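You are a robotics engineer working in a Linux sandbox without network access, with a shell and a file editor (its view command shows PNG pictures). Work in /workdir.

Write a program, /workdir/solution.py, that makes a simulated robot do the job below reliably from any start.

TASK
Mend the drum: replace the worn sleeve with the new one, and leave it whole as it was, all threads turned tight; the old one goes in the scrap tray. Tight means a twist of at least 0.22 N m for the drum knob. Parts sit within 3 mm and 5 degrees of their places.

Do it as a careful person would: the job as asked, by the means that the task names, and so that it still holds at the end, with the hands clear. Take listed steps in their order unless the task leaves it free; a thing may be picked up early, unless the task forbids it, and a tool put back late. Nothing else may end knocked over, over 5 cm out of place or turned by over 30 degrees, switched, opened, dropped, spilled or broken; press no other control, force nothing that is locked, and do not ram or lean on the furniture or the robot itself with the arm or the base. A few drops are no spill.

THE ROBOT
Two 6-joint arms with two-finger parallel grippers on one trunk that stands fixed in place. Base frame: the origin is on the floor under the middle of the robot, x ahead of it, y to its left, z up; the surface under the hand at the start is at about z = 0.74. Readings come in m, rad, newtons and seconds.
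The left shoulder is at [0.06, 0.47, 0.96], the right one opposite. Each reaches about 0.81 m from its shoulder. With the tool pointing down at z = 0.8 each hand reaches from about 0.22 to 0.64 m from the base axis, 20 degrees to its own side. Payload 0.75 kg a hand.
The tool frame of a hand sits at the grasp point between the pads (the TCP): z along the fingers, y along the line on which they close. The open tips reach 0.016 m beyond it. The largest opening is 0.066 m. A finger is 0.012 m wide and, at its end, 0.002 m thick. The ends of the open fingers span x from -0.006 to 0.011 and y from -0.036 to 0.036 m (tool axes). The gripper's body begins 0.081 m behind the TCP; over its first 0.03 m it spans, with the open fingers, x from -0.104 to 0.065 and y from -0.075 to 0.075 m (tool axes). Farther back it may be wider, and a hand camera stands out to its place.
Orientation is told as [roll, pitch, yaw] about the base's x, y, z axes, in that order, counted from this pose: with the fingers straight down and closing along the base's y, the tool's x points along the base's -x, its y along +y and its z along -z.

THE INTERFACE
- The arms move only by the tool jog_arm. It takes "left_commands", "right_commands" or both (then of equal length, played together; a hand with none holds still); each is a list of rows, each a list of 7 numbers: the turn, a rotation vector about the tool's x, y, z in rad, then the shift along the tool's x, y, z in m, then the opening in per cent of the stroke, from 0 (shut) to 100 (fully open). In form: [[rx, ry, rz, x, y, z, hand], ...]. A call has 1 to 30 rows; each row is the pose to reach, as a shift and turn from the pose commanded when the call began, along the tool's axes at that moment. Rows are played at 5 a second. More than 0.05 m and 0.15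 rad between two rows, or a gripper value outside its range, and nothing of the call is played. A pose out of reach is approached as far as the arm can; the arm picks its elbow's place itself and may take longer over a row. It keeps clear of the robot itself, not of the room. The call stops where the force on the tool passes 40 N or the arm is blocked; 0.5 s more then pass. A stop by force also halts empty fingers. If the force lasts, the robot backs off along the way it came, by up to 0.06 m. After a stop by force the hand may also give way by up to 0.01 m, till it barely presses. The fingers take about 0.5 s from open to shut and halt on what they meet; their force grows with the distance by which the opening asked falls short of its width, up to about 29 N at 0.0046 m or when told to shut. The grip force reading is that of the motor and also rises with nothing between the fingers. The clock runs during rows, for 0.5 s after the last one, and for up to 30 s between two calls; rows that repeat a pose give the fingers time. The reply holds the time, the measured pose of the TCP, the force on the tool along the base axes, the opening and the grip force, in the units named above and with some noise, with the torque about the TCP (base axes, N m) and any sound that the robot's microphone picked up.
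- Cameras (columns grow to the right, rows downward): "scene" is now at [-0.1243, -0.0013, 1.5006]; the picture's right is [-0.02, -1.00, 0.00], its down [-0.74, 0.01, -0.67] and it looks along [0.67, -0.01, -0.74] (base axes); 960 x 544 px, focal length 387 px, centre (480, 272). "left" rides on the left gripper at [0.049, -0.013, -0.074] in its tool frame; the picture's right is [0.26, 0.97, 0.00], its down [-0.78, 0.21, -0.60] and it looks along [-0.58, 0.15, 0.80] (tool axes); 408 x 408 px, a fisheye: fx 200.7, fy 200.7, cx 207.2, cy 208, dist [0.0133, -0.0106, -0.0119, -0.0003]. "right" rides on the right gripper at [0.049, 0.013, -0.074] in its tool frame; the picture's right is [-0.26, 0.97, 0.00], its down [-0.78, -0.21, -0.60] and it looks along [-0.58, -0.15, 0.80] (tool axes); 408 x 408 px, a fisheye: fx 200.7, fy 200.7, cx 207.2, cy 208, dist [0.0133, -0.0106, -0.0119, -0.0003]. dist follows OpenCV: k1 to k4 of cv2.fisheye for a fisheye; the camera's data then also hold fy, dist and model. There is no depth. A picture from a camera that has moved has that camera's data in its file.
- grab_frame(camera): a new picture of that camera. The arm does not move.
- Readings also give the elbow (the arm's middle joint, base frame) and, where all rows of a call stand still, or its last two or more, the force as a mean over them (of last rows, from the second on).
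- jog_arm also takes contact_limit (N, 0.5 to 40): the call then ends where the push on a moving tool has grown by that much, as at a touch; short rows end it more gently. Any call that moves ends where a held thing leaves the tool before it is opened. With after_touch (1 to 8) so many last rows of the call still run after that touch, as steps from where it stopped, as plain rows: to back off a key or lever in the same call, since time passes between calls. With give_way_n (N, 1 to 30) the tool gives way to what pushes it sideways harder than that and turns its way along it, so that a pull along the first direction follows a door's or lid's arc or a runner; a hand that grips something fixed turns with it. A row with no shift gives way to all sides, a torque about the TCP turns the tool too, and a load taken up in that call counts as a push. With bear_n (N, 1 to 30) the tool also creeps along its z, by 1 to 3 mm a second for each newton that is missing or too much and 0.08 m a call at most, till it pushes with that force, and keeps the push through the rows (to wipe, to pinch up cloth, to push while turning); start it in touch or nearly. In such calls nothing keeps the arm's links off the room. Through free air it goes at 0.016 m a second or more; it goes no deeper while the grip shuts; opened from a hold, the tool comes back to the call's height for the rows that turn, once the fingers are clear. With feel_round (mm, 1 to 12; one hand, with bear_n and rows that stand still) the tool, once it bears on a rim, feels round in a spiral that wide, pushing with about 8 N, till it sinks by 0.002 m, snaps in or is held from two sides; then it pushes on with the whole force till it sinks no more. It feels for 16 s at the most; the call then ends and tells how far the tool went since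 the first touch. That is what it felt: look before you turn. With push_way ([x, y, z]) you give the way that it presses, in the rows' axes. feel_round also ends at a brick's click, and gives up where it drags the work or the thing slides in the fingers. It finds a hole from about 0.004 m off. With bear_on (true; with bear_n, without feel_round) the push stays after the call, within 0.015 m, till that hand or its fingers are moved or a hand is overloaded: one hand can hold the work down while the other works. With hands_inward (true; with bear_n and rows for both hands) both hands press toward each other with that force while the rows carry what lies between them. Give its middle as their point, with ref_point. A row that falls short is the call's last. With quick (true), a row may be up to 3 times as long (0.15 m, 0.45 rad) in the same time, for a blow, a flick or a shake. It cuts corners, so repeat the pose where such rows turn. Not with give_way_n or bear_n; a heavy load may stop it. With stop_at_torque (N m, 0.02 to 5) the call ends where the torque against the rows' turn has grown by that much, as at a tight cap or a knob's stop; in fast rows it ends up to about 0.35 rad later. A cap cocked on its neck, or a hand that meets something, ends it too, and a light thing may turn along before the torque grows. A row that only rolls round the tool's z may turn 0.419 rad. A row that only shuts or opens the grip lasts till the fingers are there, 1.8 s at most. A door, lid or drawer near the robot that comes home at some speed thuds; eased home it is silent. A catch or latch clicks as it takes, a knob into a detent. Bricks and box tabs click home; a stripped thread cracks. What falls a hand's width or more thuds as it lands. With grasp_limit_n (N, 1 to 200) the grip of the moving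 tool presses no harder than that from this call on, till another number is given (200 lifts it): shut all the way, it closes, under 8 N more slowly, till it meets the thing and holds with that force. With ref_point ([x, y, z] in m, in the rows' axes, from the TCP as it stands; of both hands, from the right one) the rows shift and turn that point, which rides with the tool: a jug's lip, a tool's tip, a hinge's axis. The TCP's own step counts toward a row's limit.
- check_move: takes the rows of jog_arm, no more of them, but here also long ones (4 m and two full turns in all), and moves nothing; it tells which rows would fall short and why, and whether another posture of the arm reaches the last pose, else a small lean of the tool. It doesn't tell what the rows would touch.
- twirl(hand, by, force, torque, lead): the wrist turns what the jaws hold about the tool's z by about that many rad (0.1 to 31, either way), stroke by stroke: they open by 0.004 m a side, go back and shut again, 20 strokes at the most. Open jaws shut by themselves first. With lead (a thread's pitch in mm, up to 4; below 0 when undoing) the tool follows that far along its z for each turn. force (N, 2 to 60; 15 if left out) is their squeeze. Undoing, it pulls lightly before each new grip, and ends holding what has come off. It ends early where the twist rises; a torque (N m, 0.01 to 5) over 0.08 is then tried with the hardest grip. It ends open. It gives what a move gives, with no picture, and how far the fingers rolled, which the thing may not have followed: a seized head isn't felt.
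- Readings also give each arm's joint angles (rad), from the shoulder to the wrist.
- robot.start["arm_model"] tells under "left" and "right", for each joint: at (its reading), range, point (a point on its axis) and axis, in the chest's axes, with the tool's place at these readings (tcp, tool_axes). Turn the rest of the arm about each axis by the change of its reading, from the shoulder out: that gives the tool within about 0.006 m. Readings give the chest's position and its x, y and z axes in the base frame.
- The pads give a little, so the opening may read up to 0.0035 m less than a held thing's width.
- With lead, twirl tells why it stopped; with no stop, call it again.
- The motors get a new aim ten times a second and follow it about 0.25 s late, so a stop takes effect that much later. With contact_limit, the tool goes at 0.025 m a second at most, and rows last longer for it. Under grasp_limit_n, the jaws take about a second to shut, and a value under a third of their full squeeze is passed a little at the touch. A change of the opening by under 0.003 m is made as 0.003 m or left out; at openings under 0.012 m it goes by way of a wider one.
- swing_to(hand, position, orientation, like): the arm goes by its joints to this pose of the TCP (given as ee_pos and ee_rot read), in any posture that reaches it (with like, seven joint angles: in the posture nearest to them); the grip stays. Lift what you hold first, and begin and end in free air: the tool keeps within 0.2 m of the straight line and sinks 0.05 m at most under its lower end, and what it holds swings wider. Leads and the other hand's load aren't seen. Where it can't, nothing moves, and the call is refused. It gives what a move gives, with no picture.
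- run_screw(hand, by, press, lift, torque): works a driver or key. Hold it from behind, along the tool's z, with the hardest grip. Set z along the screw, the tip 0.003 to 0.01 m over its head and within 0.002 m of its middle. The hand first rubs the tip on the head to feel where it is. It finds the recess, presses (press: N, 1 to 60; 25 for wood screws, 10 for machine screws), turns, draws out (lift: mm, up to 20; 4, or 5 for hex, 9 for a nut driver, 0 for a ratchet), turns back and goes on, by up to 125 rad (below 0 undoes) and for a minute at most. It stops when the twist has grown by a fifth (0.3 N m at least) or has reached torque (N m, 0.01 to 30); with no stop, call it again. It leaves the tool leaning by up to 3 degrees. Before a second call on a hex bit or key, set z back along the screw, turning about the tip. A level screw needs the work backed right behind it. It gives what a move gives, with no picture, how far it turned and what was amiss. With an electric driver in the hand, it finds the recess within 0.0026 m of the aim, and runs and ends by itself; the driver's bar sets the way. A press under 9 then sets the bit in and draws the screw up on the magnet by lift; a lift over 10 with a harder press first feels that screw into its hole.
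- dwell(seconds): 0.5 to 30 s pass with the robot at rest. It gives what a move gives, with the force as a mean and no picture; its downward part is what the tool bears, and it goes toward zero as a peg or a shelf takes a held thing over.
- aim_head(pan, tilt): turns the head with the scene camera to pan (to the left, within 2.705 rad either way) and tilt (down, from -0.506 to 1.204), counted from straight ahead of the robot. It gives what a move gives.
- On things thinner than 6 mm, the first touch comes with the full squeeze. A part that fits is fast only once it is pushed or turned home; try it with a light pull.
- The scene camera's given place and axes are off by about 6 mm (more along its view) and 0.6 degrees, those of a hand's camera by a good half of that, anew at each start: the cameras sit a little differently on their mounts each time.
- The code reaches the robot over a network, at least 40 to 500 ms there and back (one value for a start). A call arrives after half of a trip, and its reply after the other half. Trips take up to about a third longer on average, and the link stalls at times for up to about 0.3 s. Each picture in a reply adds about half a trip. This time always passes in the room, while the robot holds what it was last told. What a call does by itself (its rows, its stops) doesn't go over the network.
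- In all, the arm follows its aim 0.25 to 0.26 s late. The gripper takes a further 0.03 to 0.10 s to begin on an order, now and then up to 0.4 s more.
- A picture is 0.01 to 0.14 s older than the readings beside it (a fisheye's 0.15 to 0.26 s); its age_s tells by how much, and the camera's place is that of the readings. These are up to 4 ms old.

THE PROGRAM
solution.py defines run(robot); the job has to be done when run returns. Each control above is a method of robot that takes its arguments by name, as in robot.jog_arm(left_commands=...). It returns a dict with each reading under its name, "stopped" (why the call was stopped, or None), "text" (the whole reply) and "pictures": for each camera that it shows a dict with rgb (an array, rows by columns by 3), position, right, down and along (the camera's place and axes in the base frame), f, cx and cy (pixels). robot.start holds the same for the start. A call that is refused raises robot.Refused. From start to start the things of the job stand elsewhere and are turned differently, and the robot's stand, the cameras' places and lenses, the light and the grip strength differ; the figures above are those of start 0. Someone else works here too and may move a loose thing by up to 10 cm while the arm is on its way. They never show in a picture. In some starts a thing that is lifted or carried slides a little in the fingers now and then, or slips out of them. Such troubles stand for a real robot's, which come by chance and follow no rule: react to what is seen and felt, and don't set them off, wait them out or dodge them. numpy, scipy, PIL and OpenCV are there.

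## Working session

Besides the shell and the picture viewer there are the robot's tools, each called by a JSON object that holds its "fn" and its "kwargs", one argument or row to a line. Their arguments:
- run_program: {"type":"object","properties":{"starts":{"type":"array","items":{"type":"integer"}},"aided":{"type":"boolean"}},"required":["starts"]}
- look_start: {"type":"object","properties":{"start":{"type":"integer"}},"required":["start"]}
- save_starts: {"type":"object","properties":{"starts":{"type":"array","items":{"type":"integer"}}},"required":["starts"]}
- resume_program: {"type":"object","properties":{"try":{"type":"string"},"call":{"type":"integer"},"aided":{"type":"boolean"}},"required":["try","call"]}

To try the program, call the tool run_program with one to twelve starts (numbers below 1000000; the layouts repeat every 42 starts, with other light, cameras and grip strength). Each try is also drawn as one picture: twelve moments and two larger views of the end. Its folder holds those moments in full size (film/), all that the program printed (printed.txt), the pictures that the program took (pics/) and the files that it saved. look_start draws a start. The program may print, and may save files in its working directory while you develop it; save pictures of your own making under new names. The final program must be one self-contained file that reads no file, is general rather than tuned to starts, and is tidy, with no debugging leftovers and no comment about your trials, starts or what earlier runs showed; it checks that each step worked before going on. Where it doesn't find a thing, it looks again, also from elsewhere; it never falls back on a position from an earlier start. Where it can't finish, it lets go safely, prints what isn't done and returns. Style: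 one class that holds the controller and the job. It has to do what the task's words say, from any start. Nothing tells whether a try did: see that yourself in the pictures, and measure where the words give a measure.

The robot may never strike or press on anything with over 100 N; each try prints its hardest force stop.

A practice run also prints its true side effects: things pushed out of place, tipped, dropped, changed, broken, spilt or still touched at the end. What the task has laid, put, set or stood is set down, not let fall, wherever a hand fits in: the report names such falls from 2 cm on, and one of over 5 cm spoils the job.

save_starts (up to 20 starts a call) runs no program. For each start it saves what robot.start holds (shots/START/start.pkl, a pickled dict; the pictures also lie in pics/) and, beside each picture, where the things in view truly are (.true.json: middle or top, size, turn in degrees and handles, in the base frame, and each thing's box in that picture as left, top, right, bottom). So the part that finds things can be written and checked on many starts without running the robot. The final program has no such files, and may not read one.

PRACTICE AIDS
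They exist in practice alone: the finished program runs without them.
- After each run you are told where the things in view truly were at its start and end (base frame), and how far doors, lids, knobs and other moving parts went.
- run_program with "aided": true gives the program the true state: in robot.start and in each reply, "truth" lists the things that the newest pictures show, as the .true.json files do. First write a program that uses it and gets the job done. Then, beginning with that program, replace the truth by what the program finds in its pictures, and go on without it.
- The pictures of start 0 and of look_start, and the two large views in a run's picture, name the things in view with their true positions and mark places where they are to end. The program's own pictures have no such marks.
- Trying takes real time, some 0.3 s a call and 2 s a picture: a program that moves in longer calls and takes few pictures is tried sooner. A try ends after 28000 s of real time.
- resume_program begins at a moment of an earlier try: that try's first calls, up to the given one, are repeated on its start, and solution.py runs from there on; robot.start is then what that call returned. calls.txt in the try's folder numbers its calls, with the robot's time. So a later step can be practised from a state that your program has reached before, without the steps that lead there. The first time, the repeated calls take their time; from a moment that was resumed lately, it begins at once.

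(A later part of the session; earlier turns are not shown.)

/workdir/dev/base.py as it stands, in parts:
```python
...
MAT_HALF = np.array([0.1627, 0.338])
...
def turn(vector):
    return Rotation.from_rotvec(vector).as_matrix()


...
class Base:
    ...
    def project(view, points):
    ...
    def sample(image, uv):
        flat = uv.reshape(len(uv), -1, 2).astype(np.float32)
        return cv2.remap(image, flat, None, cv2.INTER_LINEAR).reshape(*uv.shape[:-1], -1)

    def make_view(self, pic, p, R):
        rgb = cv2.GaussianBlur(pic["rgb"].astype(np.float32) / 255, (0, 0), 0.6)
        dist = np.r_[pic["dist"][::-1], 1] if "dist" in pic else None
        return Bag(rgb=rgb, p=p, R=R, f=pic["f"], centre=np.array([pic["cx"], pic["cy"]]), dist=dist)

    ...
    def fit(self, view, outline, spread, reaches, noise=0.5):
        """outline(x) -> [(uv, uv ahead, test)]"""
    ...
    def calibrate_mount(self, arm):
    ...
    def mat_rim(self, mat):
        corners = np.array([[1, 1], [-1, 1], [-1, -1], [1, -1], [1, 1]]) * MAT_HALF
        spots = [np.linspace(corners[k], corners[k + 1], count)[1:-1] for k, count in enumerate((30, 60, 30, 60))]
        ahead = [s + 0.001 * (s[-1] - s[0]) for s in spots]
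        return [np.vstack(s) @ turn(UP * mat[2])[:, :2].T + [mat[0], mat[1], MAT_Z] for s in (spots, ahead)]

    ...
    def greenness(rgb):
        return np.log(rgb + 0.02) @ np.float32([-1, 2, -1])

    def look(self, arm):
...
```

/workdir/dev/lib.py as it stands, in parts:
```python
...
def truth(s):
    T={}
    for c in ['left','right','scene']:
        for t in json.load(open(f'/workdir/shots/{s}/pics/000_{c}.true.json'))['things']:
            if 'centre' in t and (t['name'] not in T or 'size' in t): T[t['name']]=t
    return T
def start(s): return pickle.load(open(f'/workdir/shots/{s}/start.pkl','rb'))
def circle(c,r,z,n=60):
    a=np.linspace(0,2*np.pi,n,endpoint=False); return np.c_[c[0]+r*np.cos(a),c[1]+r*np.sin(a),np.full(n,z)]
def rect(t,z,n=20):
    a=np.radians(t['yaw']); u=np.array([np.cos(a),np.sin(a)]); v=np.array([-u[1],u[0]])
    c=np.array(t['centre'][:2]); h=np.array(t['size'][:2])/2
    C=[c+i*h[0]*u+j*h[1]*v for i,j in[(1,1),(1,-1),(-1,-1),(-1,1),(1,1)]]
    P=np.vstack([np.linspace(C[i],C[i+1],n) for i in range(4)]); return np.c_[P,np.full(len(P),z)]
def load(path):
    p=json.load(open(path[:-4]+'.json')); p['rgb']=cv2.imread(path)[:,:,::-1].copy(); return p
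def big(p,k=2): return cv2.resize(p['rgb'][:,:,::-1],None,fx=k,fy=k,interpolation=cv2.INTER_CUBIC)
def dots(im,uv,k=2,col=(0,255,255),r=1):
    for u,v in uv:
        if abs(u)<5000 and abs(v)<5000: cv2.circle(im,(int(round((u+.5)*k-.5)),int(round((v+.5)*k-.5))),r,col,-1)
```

View /workdir/v/z.png

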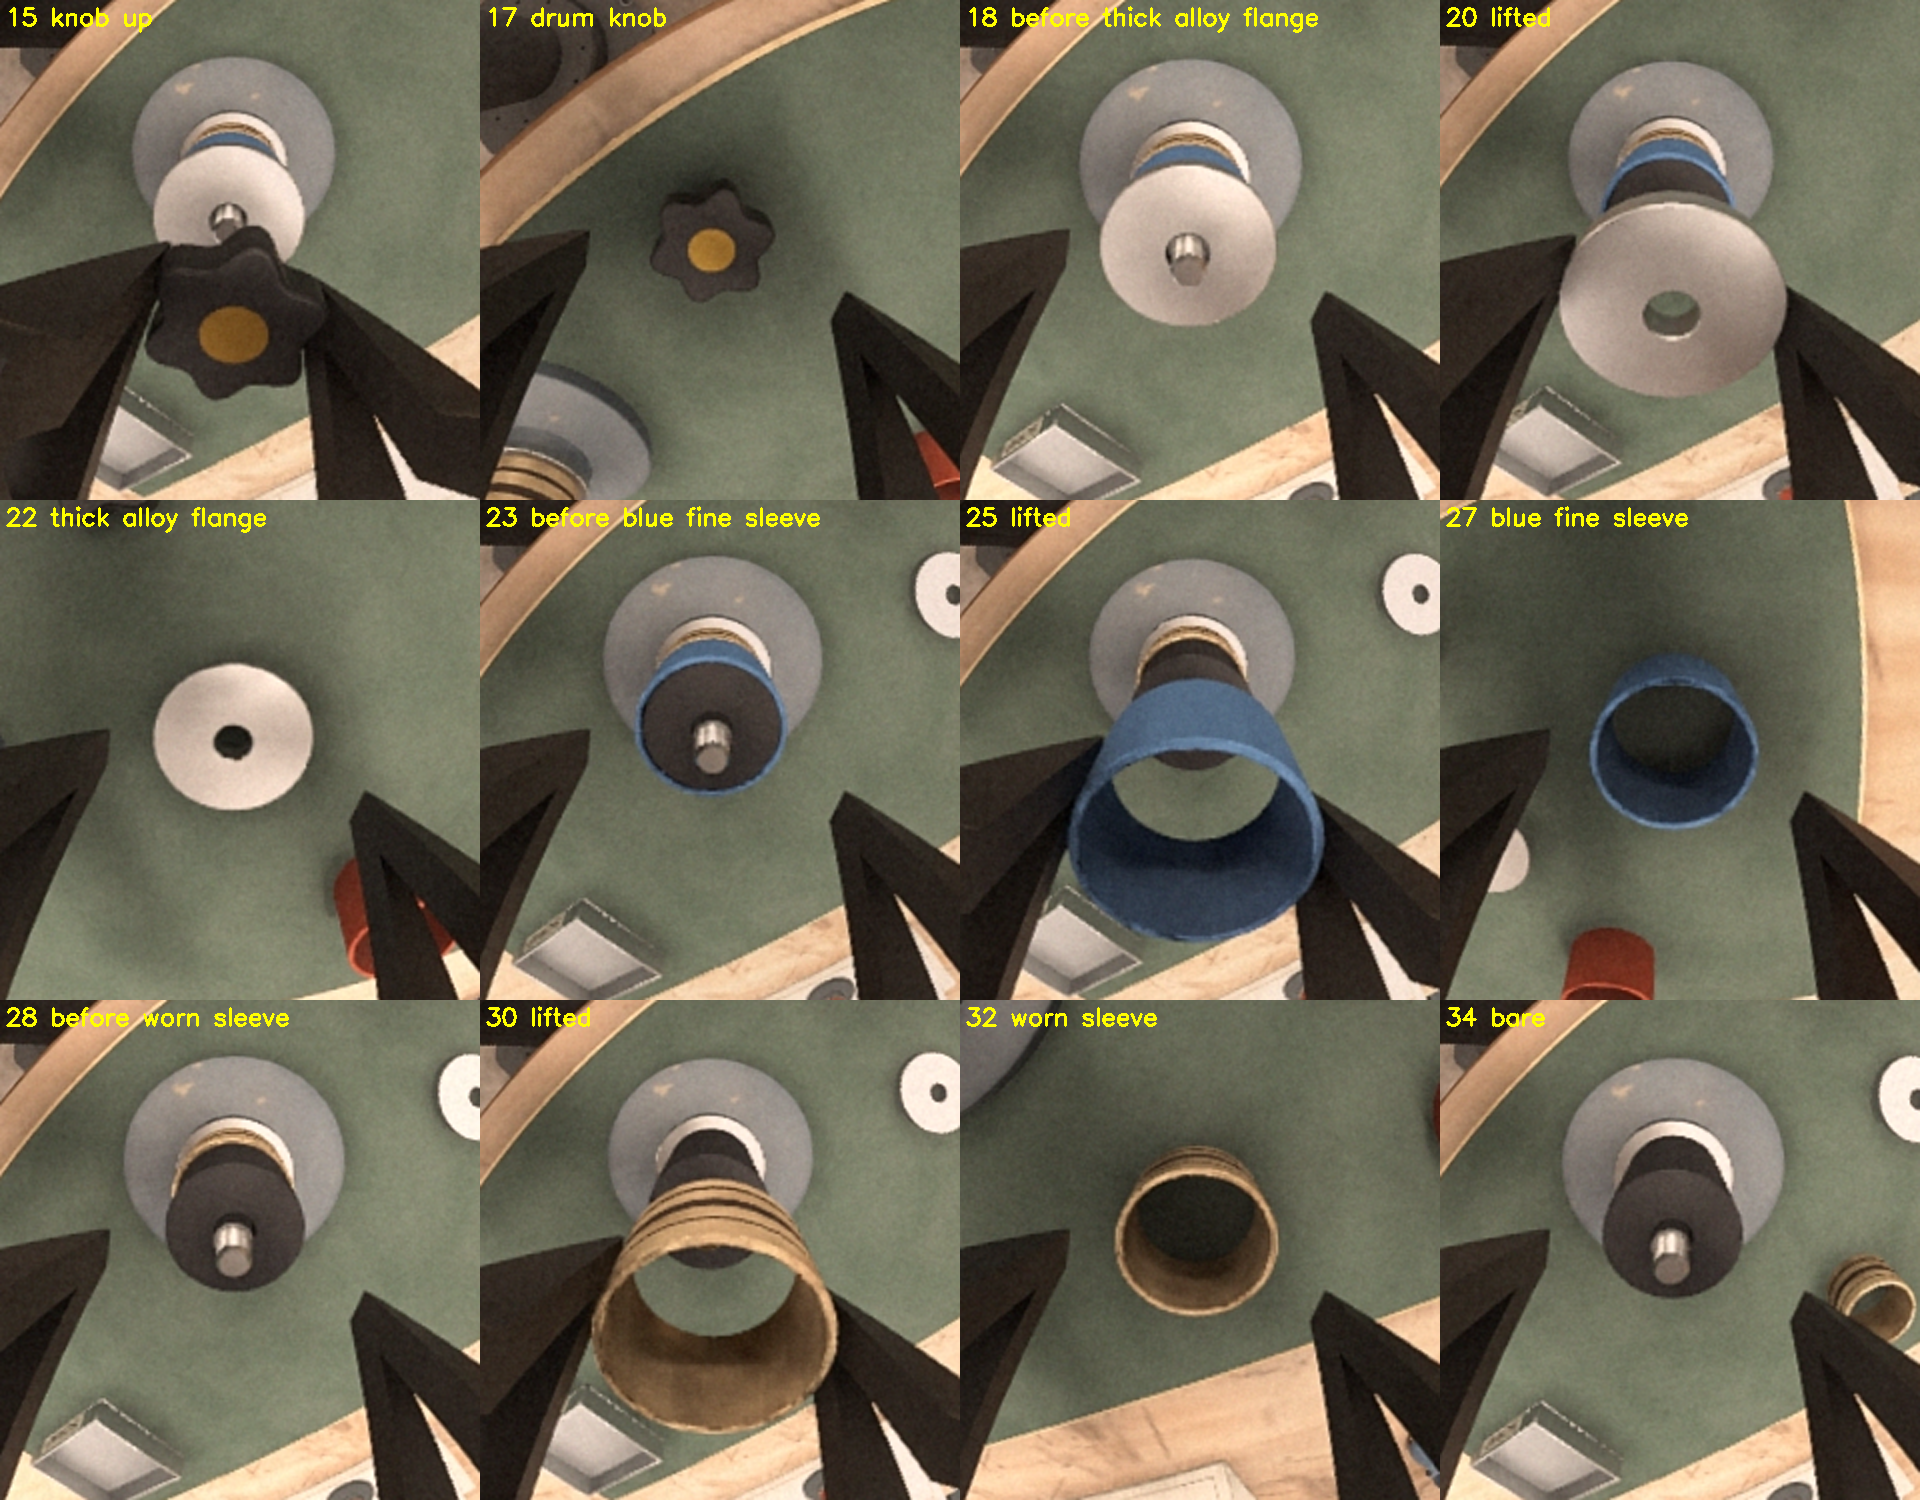

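```bash
cd /workdir; cat > /tmp/c.py <<'E'
import sys; sys.path.insert(0,'/workdir/dev')
from lib import *
import base
np.set_printoptions(suppress=True,linewidth=200,precision=2)
from collections import defaultdict
S=defaultdict(list)
class Rb:
    def __init__(s,d): s.start=d
    def grab_frame(s,camera): return s.start
import io,contextlib
def add(view,items,mat):
    g=np.random.default_rng(0).uniform(-1,1,(1500,2))*base.MAT_HALF@base.turn(base.UP*mat[2])[:,:2].T+[mat[0],mat[1],.75]
    c=B.sample(view.rgb,B.project(view,g)); c=c[(c.sum(1)>.4)&(B.greenness(c)>.08)]; m=np.log(np.median(c,0)+.02)
    S['matraw'].append([m[0]-m[1],m[2]-m[1],np.exp(m[1])]); S['matgreen'].append([2*m[1]-m[0]-m[2]]*3)
    def f(c):
        l=np.log(c+.02)-m; return np.c_[l[:,0]-l[:,1],l[:,2]-l[:,1],l[:,1]]
    S['mat']+=list(f(c[::10]))
    for n,P in items:
        c=B.sample(view.rgb,B.project(view,P)); S[n]+=list(f(c[c.sum(1)>(.45 if n in('base','tray','wood','wood2') else 0)]))
for s in range(40):
    d=start(s);T=truth(s)
    if 'sanding drum parts board' not in T: continue
    B=base.Base(Rb(d));m=T['sanding drum parts board'];B.mat=np.array([*m['centre'][:2],np.radians(m['yaw']+90)])
    for h in('left','right'):
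        A=B.arms[h]
        with contextlib.redirect_stdout(io.StringIO()): ok=B.calibrate_mount(A)
        v=B.look(A); S['err'].append(np.degrees(v.fit.x[3:])); S['errp'].append(v.fit.x[:3]*1e3); S['n'].append([v.fit.good.sum(),ok,0])
        k=T['drum knob']['centre']; it=[('tray',circle(T['scrap tray']['centre'],.015,.754,8))] if h=='right' else []
        vis=lambda P:B.project(v,np.array(P))[1]<150
        if vis(k): it+=[('base',circle(k,.052,.759,16)),('cap',circle(k,.003,.892,4)),('knob',circle(k,.013,.892,8))]
        if vis(T['new sleeve']['centre']): it+=[('red',circle(T['new sleeve']['centre'],.0245,.788,8))]
        w=dict(m);w['size']=[.72,.37];P=rect(w,.74,5);it.append(('wood',P[B.project(v,P)[:,1]<150]))
        add(v,it,B.mat)
L=pickle.load(open('runs/008_start0/log.pkl','rb'));mat=[.416,.082,np.radians(2)]
for i,n,c,r,z in((22,'flange',(.392,.239),.018,.76),(27,'blue',(.35,.34),.0245,.775),(32,'worn',(.491,.151),.0245,.775),(34,'core',(.352,.093),.017,.859),(17,'knob2',(.292,.24),.013,.773),(17,'cap2',(.292,.24),.004,.773),(32,'shade',(.491,.151),.012,.75),(27,'shade2',(.35,.34),.036,.75)):
    add(B.make_view(L[i]['pic'],L[i]['p'],L[i]['R']),[(n,circle(c,r,z))],mat)
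for n,v in S.items(): print(n,len(v),*np.percentile(v,[0,5,50,95,100],axis=0).T)
E
python3 /tmp/c.py
```

```text
err 76 [-9.   -3.13 -0.41  3.35  4.38] [-5.28 -2.95 -0.25  2.53  3.87] [-5.77 -3.94 -0.65  2.62  4.82]
errp 76 [-35.63  -7.42  -1.62   7.49  11.63] [-12.38  -6.91   1.43  11.51  47.54] [-9.98 -1.19  3.68 10.15 73.47]
n 76 [ 52.   64.5 111.  132.  135. ] [0. 0. 1. 1. 1.] [0. 0. 0. 0. 0.]
matraw 84 [-0.25 -0.13 -0.07 -0.02 -0.  ] [-0.26 -0.2  -0.16 -0.11 -0.03] [0.42 0.46 0.55 0.69 0.7 ]
matgreen 84 [0.16 0.19 0.23 0.27 0.33] [0.16 0.19 0.23 0.27 0.33] [0.16 0.19 0.23 0.27 0.33]
mat 8626 [-0.18 -0.02 -0.    0.07  0.36] [-0.48 -0.03  0.    0.03  0.37] [-1.32 -0.33  0.    0.13  0.54]
base 592 [-0.26 -0.01  0.07  0.14  0.32] [-0.6   0.02  0.14  0.18  0.46] [-1.02 -0.48  0.07  0.28  0.57]
cap 148 [-0.04  0.08  0.26  0.32  0.34] [-0.64 -0.59 -0.39  0.1   0.24] [-0.9  -0.39  0.23  0.62  0.66]
knob 296 [-0.2   0.06  0.14  0.19  0.25] [-0.23 -0.09  0.08  0.12  0.38] [-1.   -0.65 -0.39  0.05  0.6 ]
wood 550 [-0.01  0.06  0.2   0.28  0.8 ] [-0.15 -0.07 -0.03  0.11  0.16] [-0.94 -0.39  0.37  0.55  0.72]
tray 296 [0.03 0.06 0.1  0.12 0.16] [0.02 0.09 0.11 0.15 0.17] [-1.34  0.25  0.42  0.59  0.78]
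red 260 [-0.12  0.05  0.45  0.77  0.84] [-0.29 -0.15 -0.04  0.17  0.35] [-3.48 -3.15 -0.46 -0.01  0.35]
flange 60 [0.12 0.13 0.14 0.14 0.15] [0.09 0.1  0.11 0.12 0.12] [0.21 0.24 0.38 0.48 0.49]
blue 60 [-0.2  -0.19 -0.14 -0.09 -0.08] [0.34 0.36 0.39 0.44 0.47] [-1.15 -1.07 -0.85 -0.21 -0.11]
worn 60 [0.21 0.22 0.27 0.32 0.41] [-0.31 -0.24 -0.17 -0.1  -0.08] [-0.99 -0.72 -0.43  0.26  0.41]
core 60 [0.12 0.13 0.16 0.19 0.19] [0.05 0.08 0.11 0.14 0.16] [-1.03 -0.97 -0.73 -0.51 -0.44]
knob2 60 [0.11 0.13 0.16 0.18 0.2 ] [0.05 0.07 0.1  0.15 0.15] [-1.15 -1.03 -0.84 -0.75 -0.73]
cap2 60 [0.33 0.34 0.36 0.37 0.38] [-0.68 -0.66 -0.62 -0.53 -0.52] [-0.21 -0.2  -0.15 -0.11 -0.11]
shade 60 [0.   0.01 0.07 0.13 0.14] [-0.15 -0.11 -0.04  0.01  0.02] [-1.21 -1.19 -1.09 -0.96 -0.92]
shade2 60 [-0.18 -0.16 -0.01  0.02  0.03] [-0.01 -0.    0.04  0.44  0.46] [-1.15 -1.03 -0.61 -0.31 -0.11]
```

```bash
cd /workdir; cat > /tmp/c.py <<'E'
import sys; sys.path.insert(0,'/workdir/dev')
from lib import *
import base
np.set_printoptions(suppress=True,linewidth=200,precision=2)
class Rb:
    def __init__(s,d): s.start=d
    def grab_frame(s,camera): return s.start
import io,contextlib
ims=[]
for s in range(40):
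    d=start(s);T=truth(s)
    if 'sanding drum parts board' not in T: continue
    B=base.Base(Rb(d));m=T['sanding drum parts board'];B.mat=np.array([*m['centre'][:2],np.radians(m['yaw']+90)])
    for h in('left','right'):
        A=B.arms[h];o=io.StringIO()
        with contextlib.redirect_stdout(o): ok=B.calibrate_mount(A)
        v=B.look(A)
        if not ok or abs(v.fit.x[:3]).max()>.014:
            print(s,h,o.getvalue().strip(),v.fit.x*1e3,v.fit.good.sum()); im=big(v.pic,1); dots(im,B.project(v,B.mat_rim(B.mat)[0]),1); dots(im,v.fit.edges[v.fit.good],1,(0,0,255)); ims.append(im)
while len(ims)%4: ims.append(ims[0]*0)
cv2.imwrite('/workdir/v/z.png',np.vstack([np.hstack(ims[i:i+4]) for i in range(0,len(ims),4)]))
E
python3 /tmp/c.py
```

```text
11 left mount [-4.1  2.3  7.5  1.9  0.2 -9.7] 0.9571428571428572 [ -16.45   40.15   14.7  -157.09    0.92 -100.73] 63
19 right mount [-1.1 -0.1 -1.1  0.3 -0.7 -0.5] 0.3 [  8.91 -10.68  -9.98 -40.93 -24.92   8.68] 65
20 right mount [-1.6  0.9 -5.6  0.6 -0.1  5.8] 0.5571428571428572 [ -7.03   6.49   4.89  46.05   3.69 -10.11] 104
23 right mount [ 0.1  5.1  0.4 -1.8 -0.8 -1.3] 0.2714285714285714 [  7.72  -6.24  -3.58 -39.8    1.21  30.81] 111
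25 right mount [ 2.3 -1.5 -2.1 -0.8 -0.7 -0.4] 0.5 [  5.02 -12.38  -2.56 -60.12 -16.39  11.02] 61
26 left mount [ 4.4  3.  -4.  -1.5  1.2 -2.2] 1.0 [-35.63   9.7   73.47 -13.78 -28.43 -31.2 ] 84
32 right mount [-3.4  1.8  2.8 -1.7 -0.5 -1.1] 0.44285714285714284 [ -3.97   7.95   7.42  26.78 -14.8  -52.44] 128
33 left mount [-0.4  2.8  3.1 -1.1  4.3 -2. ] 0.9714285714285714 [  11.63   47.54   40.16 -108.01   -2.29   34.11] 74
37 left mount [-4.9  0.7  3.1 -5.4  0.  -2.3] 0.8428571428571429 [  8.27  25.1   45.58 -72.63 -39.97  13.89] 52
```

View /workdir/v/z.png

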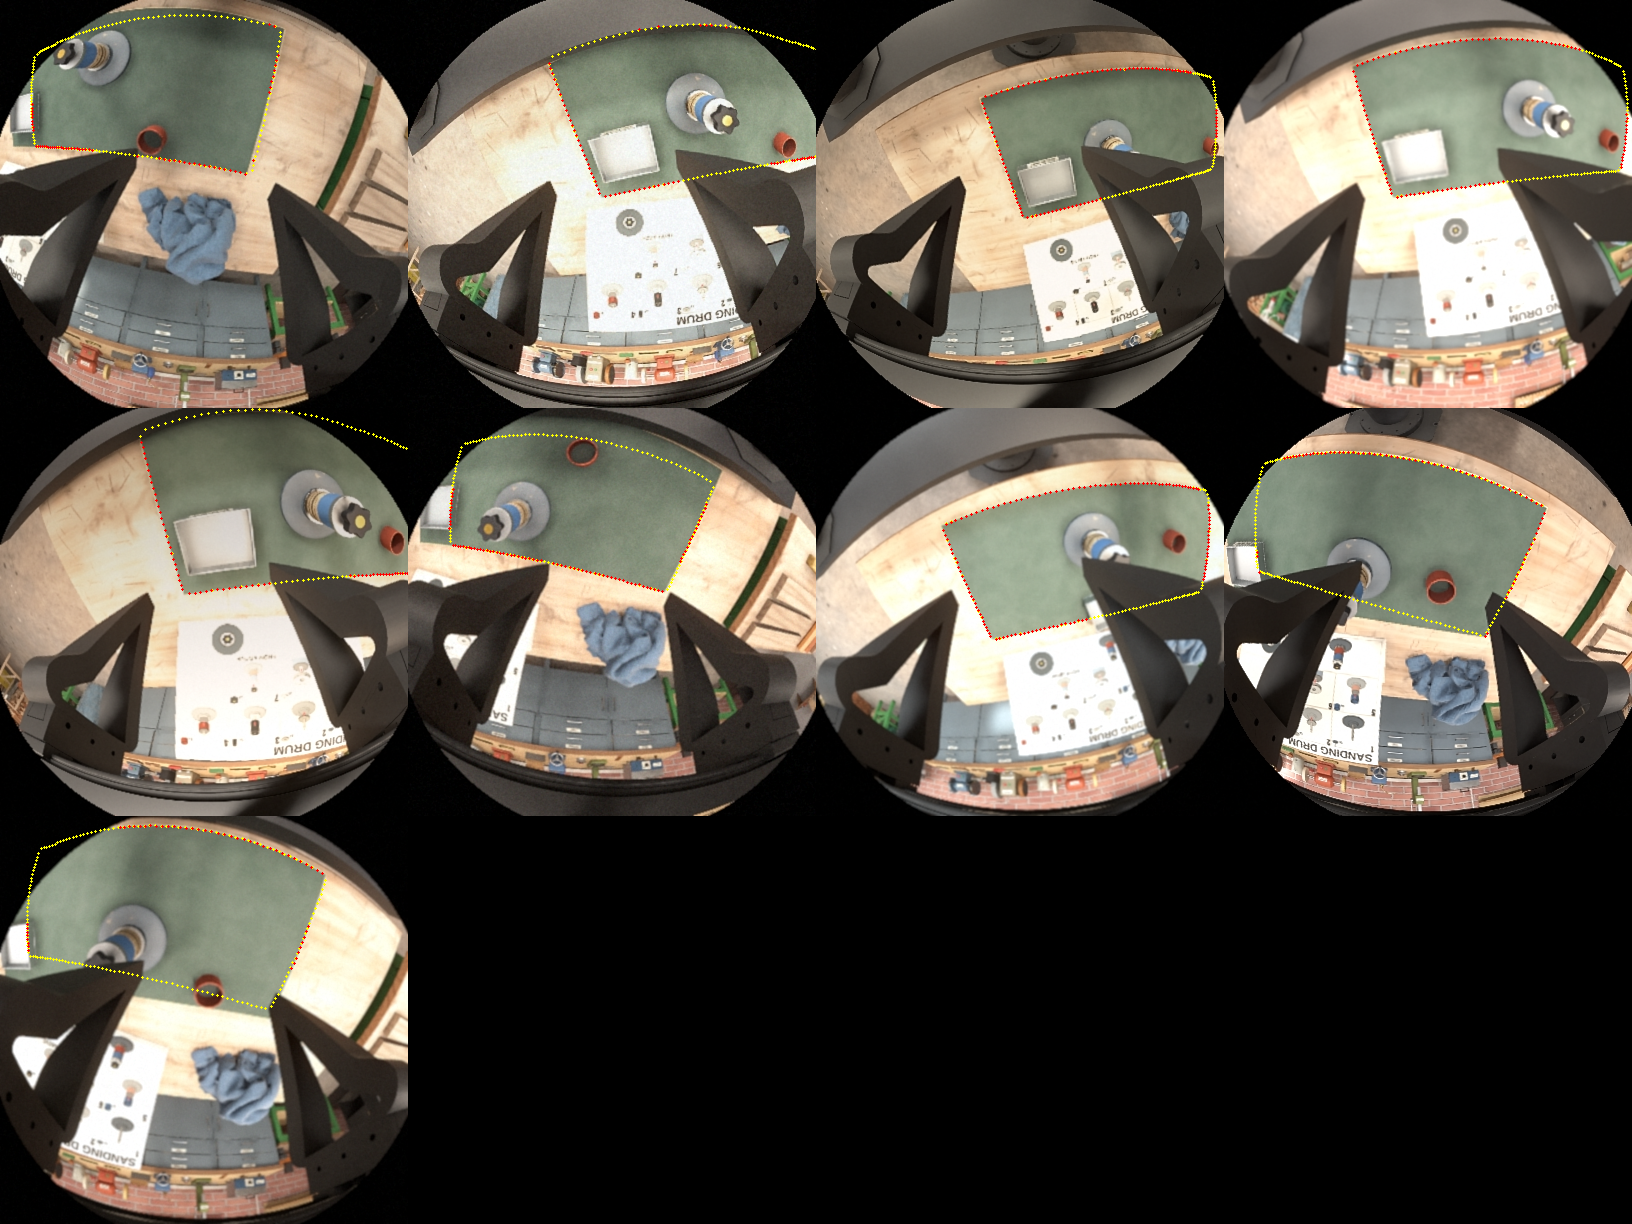

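```bash
cd /workdir && ls . dev runs && cat dev/base.py
```

```text
.:
dev
pics
runs
shots
solution.py
start0
v

dev:
base.py
exp0.py
fing.py
fit.py
lib.py
mont.py

runs:
003_start0
004_start0
004_start7
005_start0
006_start0
007_start0
007_start10
007_start15
007_start24
008_start0
from types import SimpleNamespace as Bag

import cv2
import numpy as np
from scipy.spatial.transform import Rotation

UP = np.array([0.0, 0.0, 1.0])
DOWN = np.diag([-1.0, 1.0, -1.0])
JOINTS = [0, 1, 3, 4, 5, 6]
MAT_Z = 0.75
MAT_HALF = np.array([0.1627, 0.338])
MAT_RGB = np.array([0.40, 0.48, 0.40])
STROKE = 0.066


def turn(vector):
    return Rotation.from_rotvec(vector).as_matrix()


def turn_of(matrix):
    return Rotation.from_matrix(matrix).as_rotvec()


def unit(v):
    return v / (np.linalg.norm(v, axis=-1, keepdims=True) + 1e-12)


class Base:
    def __init__(self, robot):
        self.robot = robot
        self.arms = {name: self.make_arm(name) for name in ("left", "right")}
        self.take(robot.start)
        for arm in self.arms.values():
            arm.aim = arm.q - self.slack(arm, arm.q)[0]
            pic = robot.start["pictures"].get(arm.name) or robot.grab_frame(camera=arm.name)["pictures"][arm.name]
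            p, R = arm.read
            arm.mount = (R.T @ (pic["position"] - p), R.T @ self.axes_of(pic))

    # kinematics
    def make_arm(self, name):
        model = self.robot.start["arm_model"][name]
        chest = np.array(self.robot.start["chest position"])
        spread = np.r_[[0.012] * 3, 0.005, 0.005, 0.02, [0.02] * 3, [0.05] * 3, 0.03, 0.03]
        return Bag(name=name, at=np.array(model["at"])[JOINTS], limits=np.array(model["range"])[JOINTS],
                   points=np.array(model["point"])[JOINTS] + chest, axes=unit(np.array(model["axis"])[JOINTS]),
                   tcp=np.array(model["tcp"]) + chest, tool=turn(turn_of(np.array(model["tool_axes"]).T)),
                   bias=np.zeros(len(spread)), doubt=np.diag(spread ** 2), play=np.zeros(6), opening=100.0)

    @staticmethod
    def forward(arm, q):
        R, t, axes, points = np.eye(3), np.zeros(3), [], []
        for Q, axis, point in zip(turn(arm.axes * (q - arm.at)[:, None]), arm.axes, arm.points):
            axes.append(R @ axis)
            points.append(R @ point + t)
            R, t = R @ Q, t + R @ (point - Q @ point)
        p = R @ arm.tcp + t
        return p, R @ arm.tool, np.c_[np.cross(axes, p - np.array(points)), axes].T, points

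    def inverse(self, arm, p, R, q):
        for _ in range(40):
            p0, R0, J, _ = self.forward(arm, q)
            miss = np.r_[p - p0, turn_of(R @ R0.T)]
            if np.abs(miss).max() < 2e-5:
                break
            step = np.linalg.solve(J.T @ J + 1e-5 * np.eye(6), J.T @ miss)
            q = np.clip(q + step * min(1.0, 0.3 / np.abs(step).max()), *arm.limits.T)
        return q

    def levers(self, arm, q):
        p, _, _, points = self.forward(arm, q)
        hand = (p + points[4]) / 2
        return np.linalg.norm((hand - points[1])[:2]), np.linalg.norm((hand - points[2])[:2])

    def error_basis(self, arm, q):
        p, _, J, _ = self.forward(arm, q)
        stand = np.eye(6)
        stand[:3, 3:] = np.cross(np.eye(3), p - [0.4, 0.1, MAT_Z]).T
        return np.c_[stand, J, J[:, 1:3] * self.levers(arm, q)]

    def slack(self, arm, q):
        lever = self.levers(arm, q)[0]
        return np.array([0, 0.051 * lever, 0.006, 0, 0.001, 0]), np.array([0.004, 0.045 * lever, 0.007, 0.003, 0.004, 0.003])

    def pose(self, arm):
        error = self.error_basis(arm, arm.q) @ arm.bias + arm.play
        return arm.read[0] + error[:3], turn(error[3:]) @ arm.read[1]

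    def joints_for(self, arm, p, R, q):
        for _ in range(2):
            error = self.error_basis(arm, q) @ arm.bias + arm.play
            q = self.inverse(arm, p - error[:3], turn(-error[3:]) @ R, q)
        return q

    def take(self, reply):
        self.reply = reply
        for name, arm in self.arms.items():
            arm.read = (np.array(reply[name + "_ee_pos"]),
                        Rotation.from_euler("xyz", reply[name + "_ee_rot"]).as_matrix() @ DOWN)
            q = np.array(reply[name + "_joint angles"])[JOINTS]
            arm.q = np.clip(self.inverse(arm, *arm.read, q), q - 0.003, q + 0.003)
            arm.width = reply[name + "_width"]
        return reply

    # motion
    def send(self, arm, aims, **options):
        p0, R0 = self.forward(arm, arm.aim)[:2]
        rows = []
        for aim in aims:
            p, R = self.forward(arm, aim)[:2]
            rows.append([*turn_of(R0.T @ R).tolist(), *(R0.T @ (p - p0)).tolist(), float(arm.opening)])
        reply = self.take(self.robot.jog_arm(**{arm.name + "_commands": rows}, **options))
        arm.aim = arm.q - self.slack(arm, arm.q)[0] if reply["stopped"] else aims[-1]
        return not reply["stopped"]

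    def follow(self, arm, poses, free=True, rest=0, **options):
        q = arm.q
        lead = arm.aim + self.slack(arm, q)[0] - q
        aims, run = [], np.zeros(6)
        for p, R in poses:
            last, q = q, self.joints_for(arm, p, R, q)
            sag, band = self.slack(arm, q)
            step = q - last
            run = np.where(run * step >= 0, run + step, step)
            wanted = np.where(np.abs(run) > 0.001, np.sign(run) * band, np.clip(lead, -band, band))
            lead = lead + np.clip(wanted - lead, -0.03, 0.03)
            if np.abs(wanted - lead).max() > 1e-6:
                aims.append(last + lead - sag)
                lead = lead + np.clip(wanted - lead, -0.03, 0.03)
            aims.append(q + lead - sag)
        aims += aims[-1:] * rest
        for first in range(0, len(aims), 20):
            if not self.send(arm, aims[first:first + 20], **options):
                return False
        self.miss = arm.q - q
        if free:
            arm.aim = np.where(np.abs(run) > 0.001, (arm.aim + arm.q + lead - sag) / 2, arm.aim)
        return True

    @staticmethod
    def line(start, end, step, twist=0.1):
        shift, spin = end[0] - start[0], turn_of(end[1] @ start[1].T)
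        count = int(max(np.linalg.norm(shift) / step, np.linalg.norm(spin) / twist)) + 1
        return [(start[0] + shift * k, turn(spin * k) @ start[1]) for k in np.arange(1, count + 1) / count]

    def move(self, arm, p, R, step=0.025, **options):
        return self.follow(arm, self.line(self.pose(arm), (np.asarray(p, float), R), step), **options)

    def settle(self, arm, p, R, within=0.001, tries=5):
        for _ in range(tries):
            miss = self.pose(arm)[0] - p
            if np.linalg.norm(miss[:2]) < within and abs(miss[2]) < 2 * within:
                return True
            self.move(arm, p, R)
        return False

    def grip(self, arm, width, **options):
        arm.opening = float(np.clip(100 * width / STROKE, 0, 100))
        self.send(arm, [arm.aim], **options)

    # vision
    @staticmethod
    def axes_of(pic):
        return turn(turn_of(np.array([pic["right"], pic["down"], pic["along"]]).T))

    @staticmethod
    def project(view, points):
        x, y, z = np.moveaxis((points - view.p) @ view.R, -1, 0)
        if view.dist is None:
            scale = view.f / np.maximum(z, 1e-3)
        else:
            r = np.hypot(x, y) + 1e-12
            angle = np.arctan2(r, z)
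            scale = view.f * angle * np.polyval(view.dist, np.minimum(angle, 1.25) ** 2) / r
        return np.stack([x * scale, y * scale], -1) + view.centre

    @staticmethod
    def sample(image, uv):
        flat = uv.reshape(len(uv), -1, 2).astype(np.float32)
        return cv2.remap(image, flat, None, cv2.INTER_LINEAR).reshape(*uv.shape[:-1], -1)

    def make_view(self, pic, p, R):
        rgb = cv2.GaussianBlur(pic["rgb"].astype(np.float32) / 255, (0, 0), 0.6)
        dist = np.r_[pic["dist"][::-1], 1] if "dist" in pic else None
        return Bag(rgb=rgb, p=p, R=R, f=pic["f"], centre=np.array([pic["cx"], pic["cy"]]), dist=dist)

    def find_edges(self, view, uv, normals, reach, test):
        t = np.arange(-reach - 2.5, reach + 2.51, 0.5)
        strip = self.sample(view.rgb, uv[:, None] + t[:, None] * normals[:, None])
        jump = np.linalg.norm(strip[:, 6:-4] - strip[:, 4:-6], axis=-1)
        peak = np.zeros_like(jump, bool)
        peak[:, 1:-1] = (jump[:, 1:-1] >= jump[:, :-2]) & (jump[:, 1:-1] >= jump[:, 2:])
        score = jump * peak * test(strip[:, :-10], strip[:, 10:])
        i, j = np.arange(len(uv)), np.clip(score.argmax(1), 1, jump.shape[1] - 2)
        a, b, c = jump[i, j - 1], jump[i, j], jump[i, j + 1]
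        offset = t[j + 5] + 0.25 * (a - c) / (a - 2 * b + c - 1e-6)
        found = score[i, j] > 0.015
        return uv + np.where(found, offset, 0)[:, None] * normals, found

    def fit(self, view, outline, spread, reaches, noise=0.5):
        """outline(x) -> [(uv, uv ahead, test)]"""
        prior = np.linalg.inv(spread) if np.ndim(spread) == 2 else np.diag(np.asarray(spread) ** -2.0)
        x = np.zeros(len(prior))
        for reach in reaches:
            edges, normals, found = [], [], []
            for uv, ahead, test in outline(x):
                normal = unit(ahead - uv) @ [[0, 1], [-1, 0]]
                edge, ok = self.find_edges(view, uv, normal, reach, test)
                edges.append(edge), normals.append(normal), found.append(ok)
            edges, normals, found = np.vstack(edges), np.vstack(normals), np.concatenate(found)

            def misses(x):
                return ((np.vstack([curve[0] for curve in outline(x)]) - edges) * normals).sum(1)[found]

            r = misses(x)
            J = np.array([misses(x + e) - r for e in np.eye(len(x)) * 1e-5]).T / 1e-5
            step = np.zeros(len(x))
            for scale in np.maximum(reach * np.array([0.6, 0.4, 0.25, 0.15, 0.15]), 0.4):
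                weight = 1 / (1 + ((r + J @ step) / scale) ** 2) / noise ** 2
                info = J.T @ (J * weight[:, None])
                step = -np.linalg.solve(info + prior, J.T @ (weight * r) + prior @ x)
            x = x + step
        good = np.zeros(len(found), bool)
        good[found] = np.abs(r + J @ step) < 1.0
        return Bag(x=x, doubt=np.linalg.inv(info + prior), good=good, edges=edges)

    def calibrate_mount(self, arm):
        pic = self.robot.grab_frame(camera=arm.name)["pictures"][arm.name]
        view = self.make_view(pic, *arm.mount)
        rim = np.array([[13.8, 13.4, -10], [8.5, 2.3, 16], [8.4, 0, 16], [-1, 0, 16], [-17.7, 4.6, -30]]) / 1000
        points, ahead = [], []
        for side in (-1, 1):
            corners = (rim + [0, arm.width / 2, 0]) * [1, side, 1]
            for k, spots in ((0, np.linspace(0, 0.85, 14)), (2, np.linspace(0.25, 0.75, 5)), (3, np.linspace(0.08, 1, 16))):
                way = corners[k + 1] - corners[k]
                points.append(corners[k] + spots[:, None] * way)
                ahead.append(points[-1] + 0.01 * side * way)
        points, ahead = np.vstack(points), np.vstack(ahead)

        def outline(x):
            view.p, view.R = arm.mount[0] + x[:3], turn(x[3:]) @ arm.mount[1]
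            return [(self.project(view, points), self.project(view, ahead),
                     lambda a, b: (a.sum(-1) < 0.8) & (b.sum(-1) > 1.5 * a.sum(-1) + 0.08))]

        result = self.fit(view, outline, [0.003] * 3 + [0.006] * 3, (18, 12, 7, 4, 3))
        arm.mount = arm.mount[0] + result.x[:3], turn(result.x[3:]) @ arm.mount[1]
        print('mount', (result.x * 1e3).round(1), result.good.mean())
        return result.good.mean() > 0.6

    def mat_rim(self, mat):
        corners = np.array([[1, 1], [-1, 1], [-1, -1], [1, -1], [1, 1]]) * MAT_HALF
        spots = [np.linspace(corners[k], corners[k + 1], count)[1:-1] for k, count in enumerate((30, 60, 30, 60))]
        ahead = [s + 0.001 * (s[-1] - s[0]) for s in spots]
        return [np.vstack(s) @ turn(UP * mat[2])[:, :2].T + [mat[0], mat[1], MAT_Z] for s in (spots, ahead)]

    @staticmethod
    def greenness(rgb):
        return np.log(rgb + 0.02) @ np.float32([-1, 2, -1])

    def look(self, arm):
        pic = self.robot.grab_frame(camera=arm.name)["pictures"][arm.name]
        view = self.make_view(pic, None, None)
        basis = self.error_basis(arm, arm.q)
        expected = basis @ arm.bias
        spread = basis @ arm.doubt @ basis.T + np.diag(np.r_[[0.0007] * 3, [0.003] * 3] ** 2)
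        rim = self.mat_rim(self.mat)

        def outline(x):
            error = expected + x
            R = turn(error[3:]) @ arm.read[1]
            view.p, view.R = arm.read[0] + error[:3] + R @ arm.mount[0], R @ arm.mount[1]
            return [(self.project(view, rim[0]), self.project(view, rim[1]),
                     lambda a, b: (self.greenness(a) > 0.11) & (b[..., 0] > a[..., 0] + 0.15))]

        result = self.fit(view, outline, spread, (30, 18, 10, 5, 3) if spread[5, 5] > 0.02 ** 2 else (8, 4, 3), 1.0)
        gain = arm.doubt @ basis.T @ np.linalg.inv(spread)
        arm.bias = arm.bias + gain @ result.x
        arm.doubt = arm.doubt - gain @ (spread - result.doubt) @ gain.T
        arm.play = expected + result.x - basis @ arm.bias
        outline(result.x)
        view.fit = result
        view.pic = pic
        return view

    @staticmethod
    def upright(yaw):
        return turn(UP * yaw) @ DOWN

    def bearing(self, arm, p):
        way = np.asarray(p)[:2] - arm.points[1][:2]
        return np.arctan2(way[1], way[0])
```

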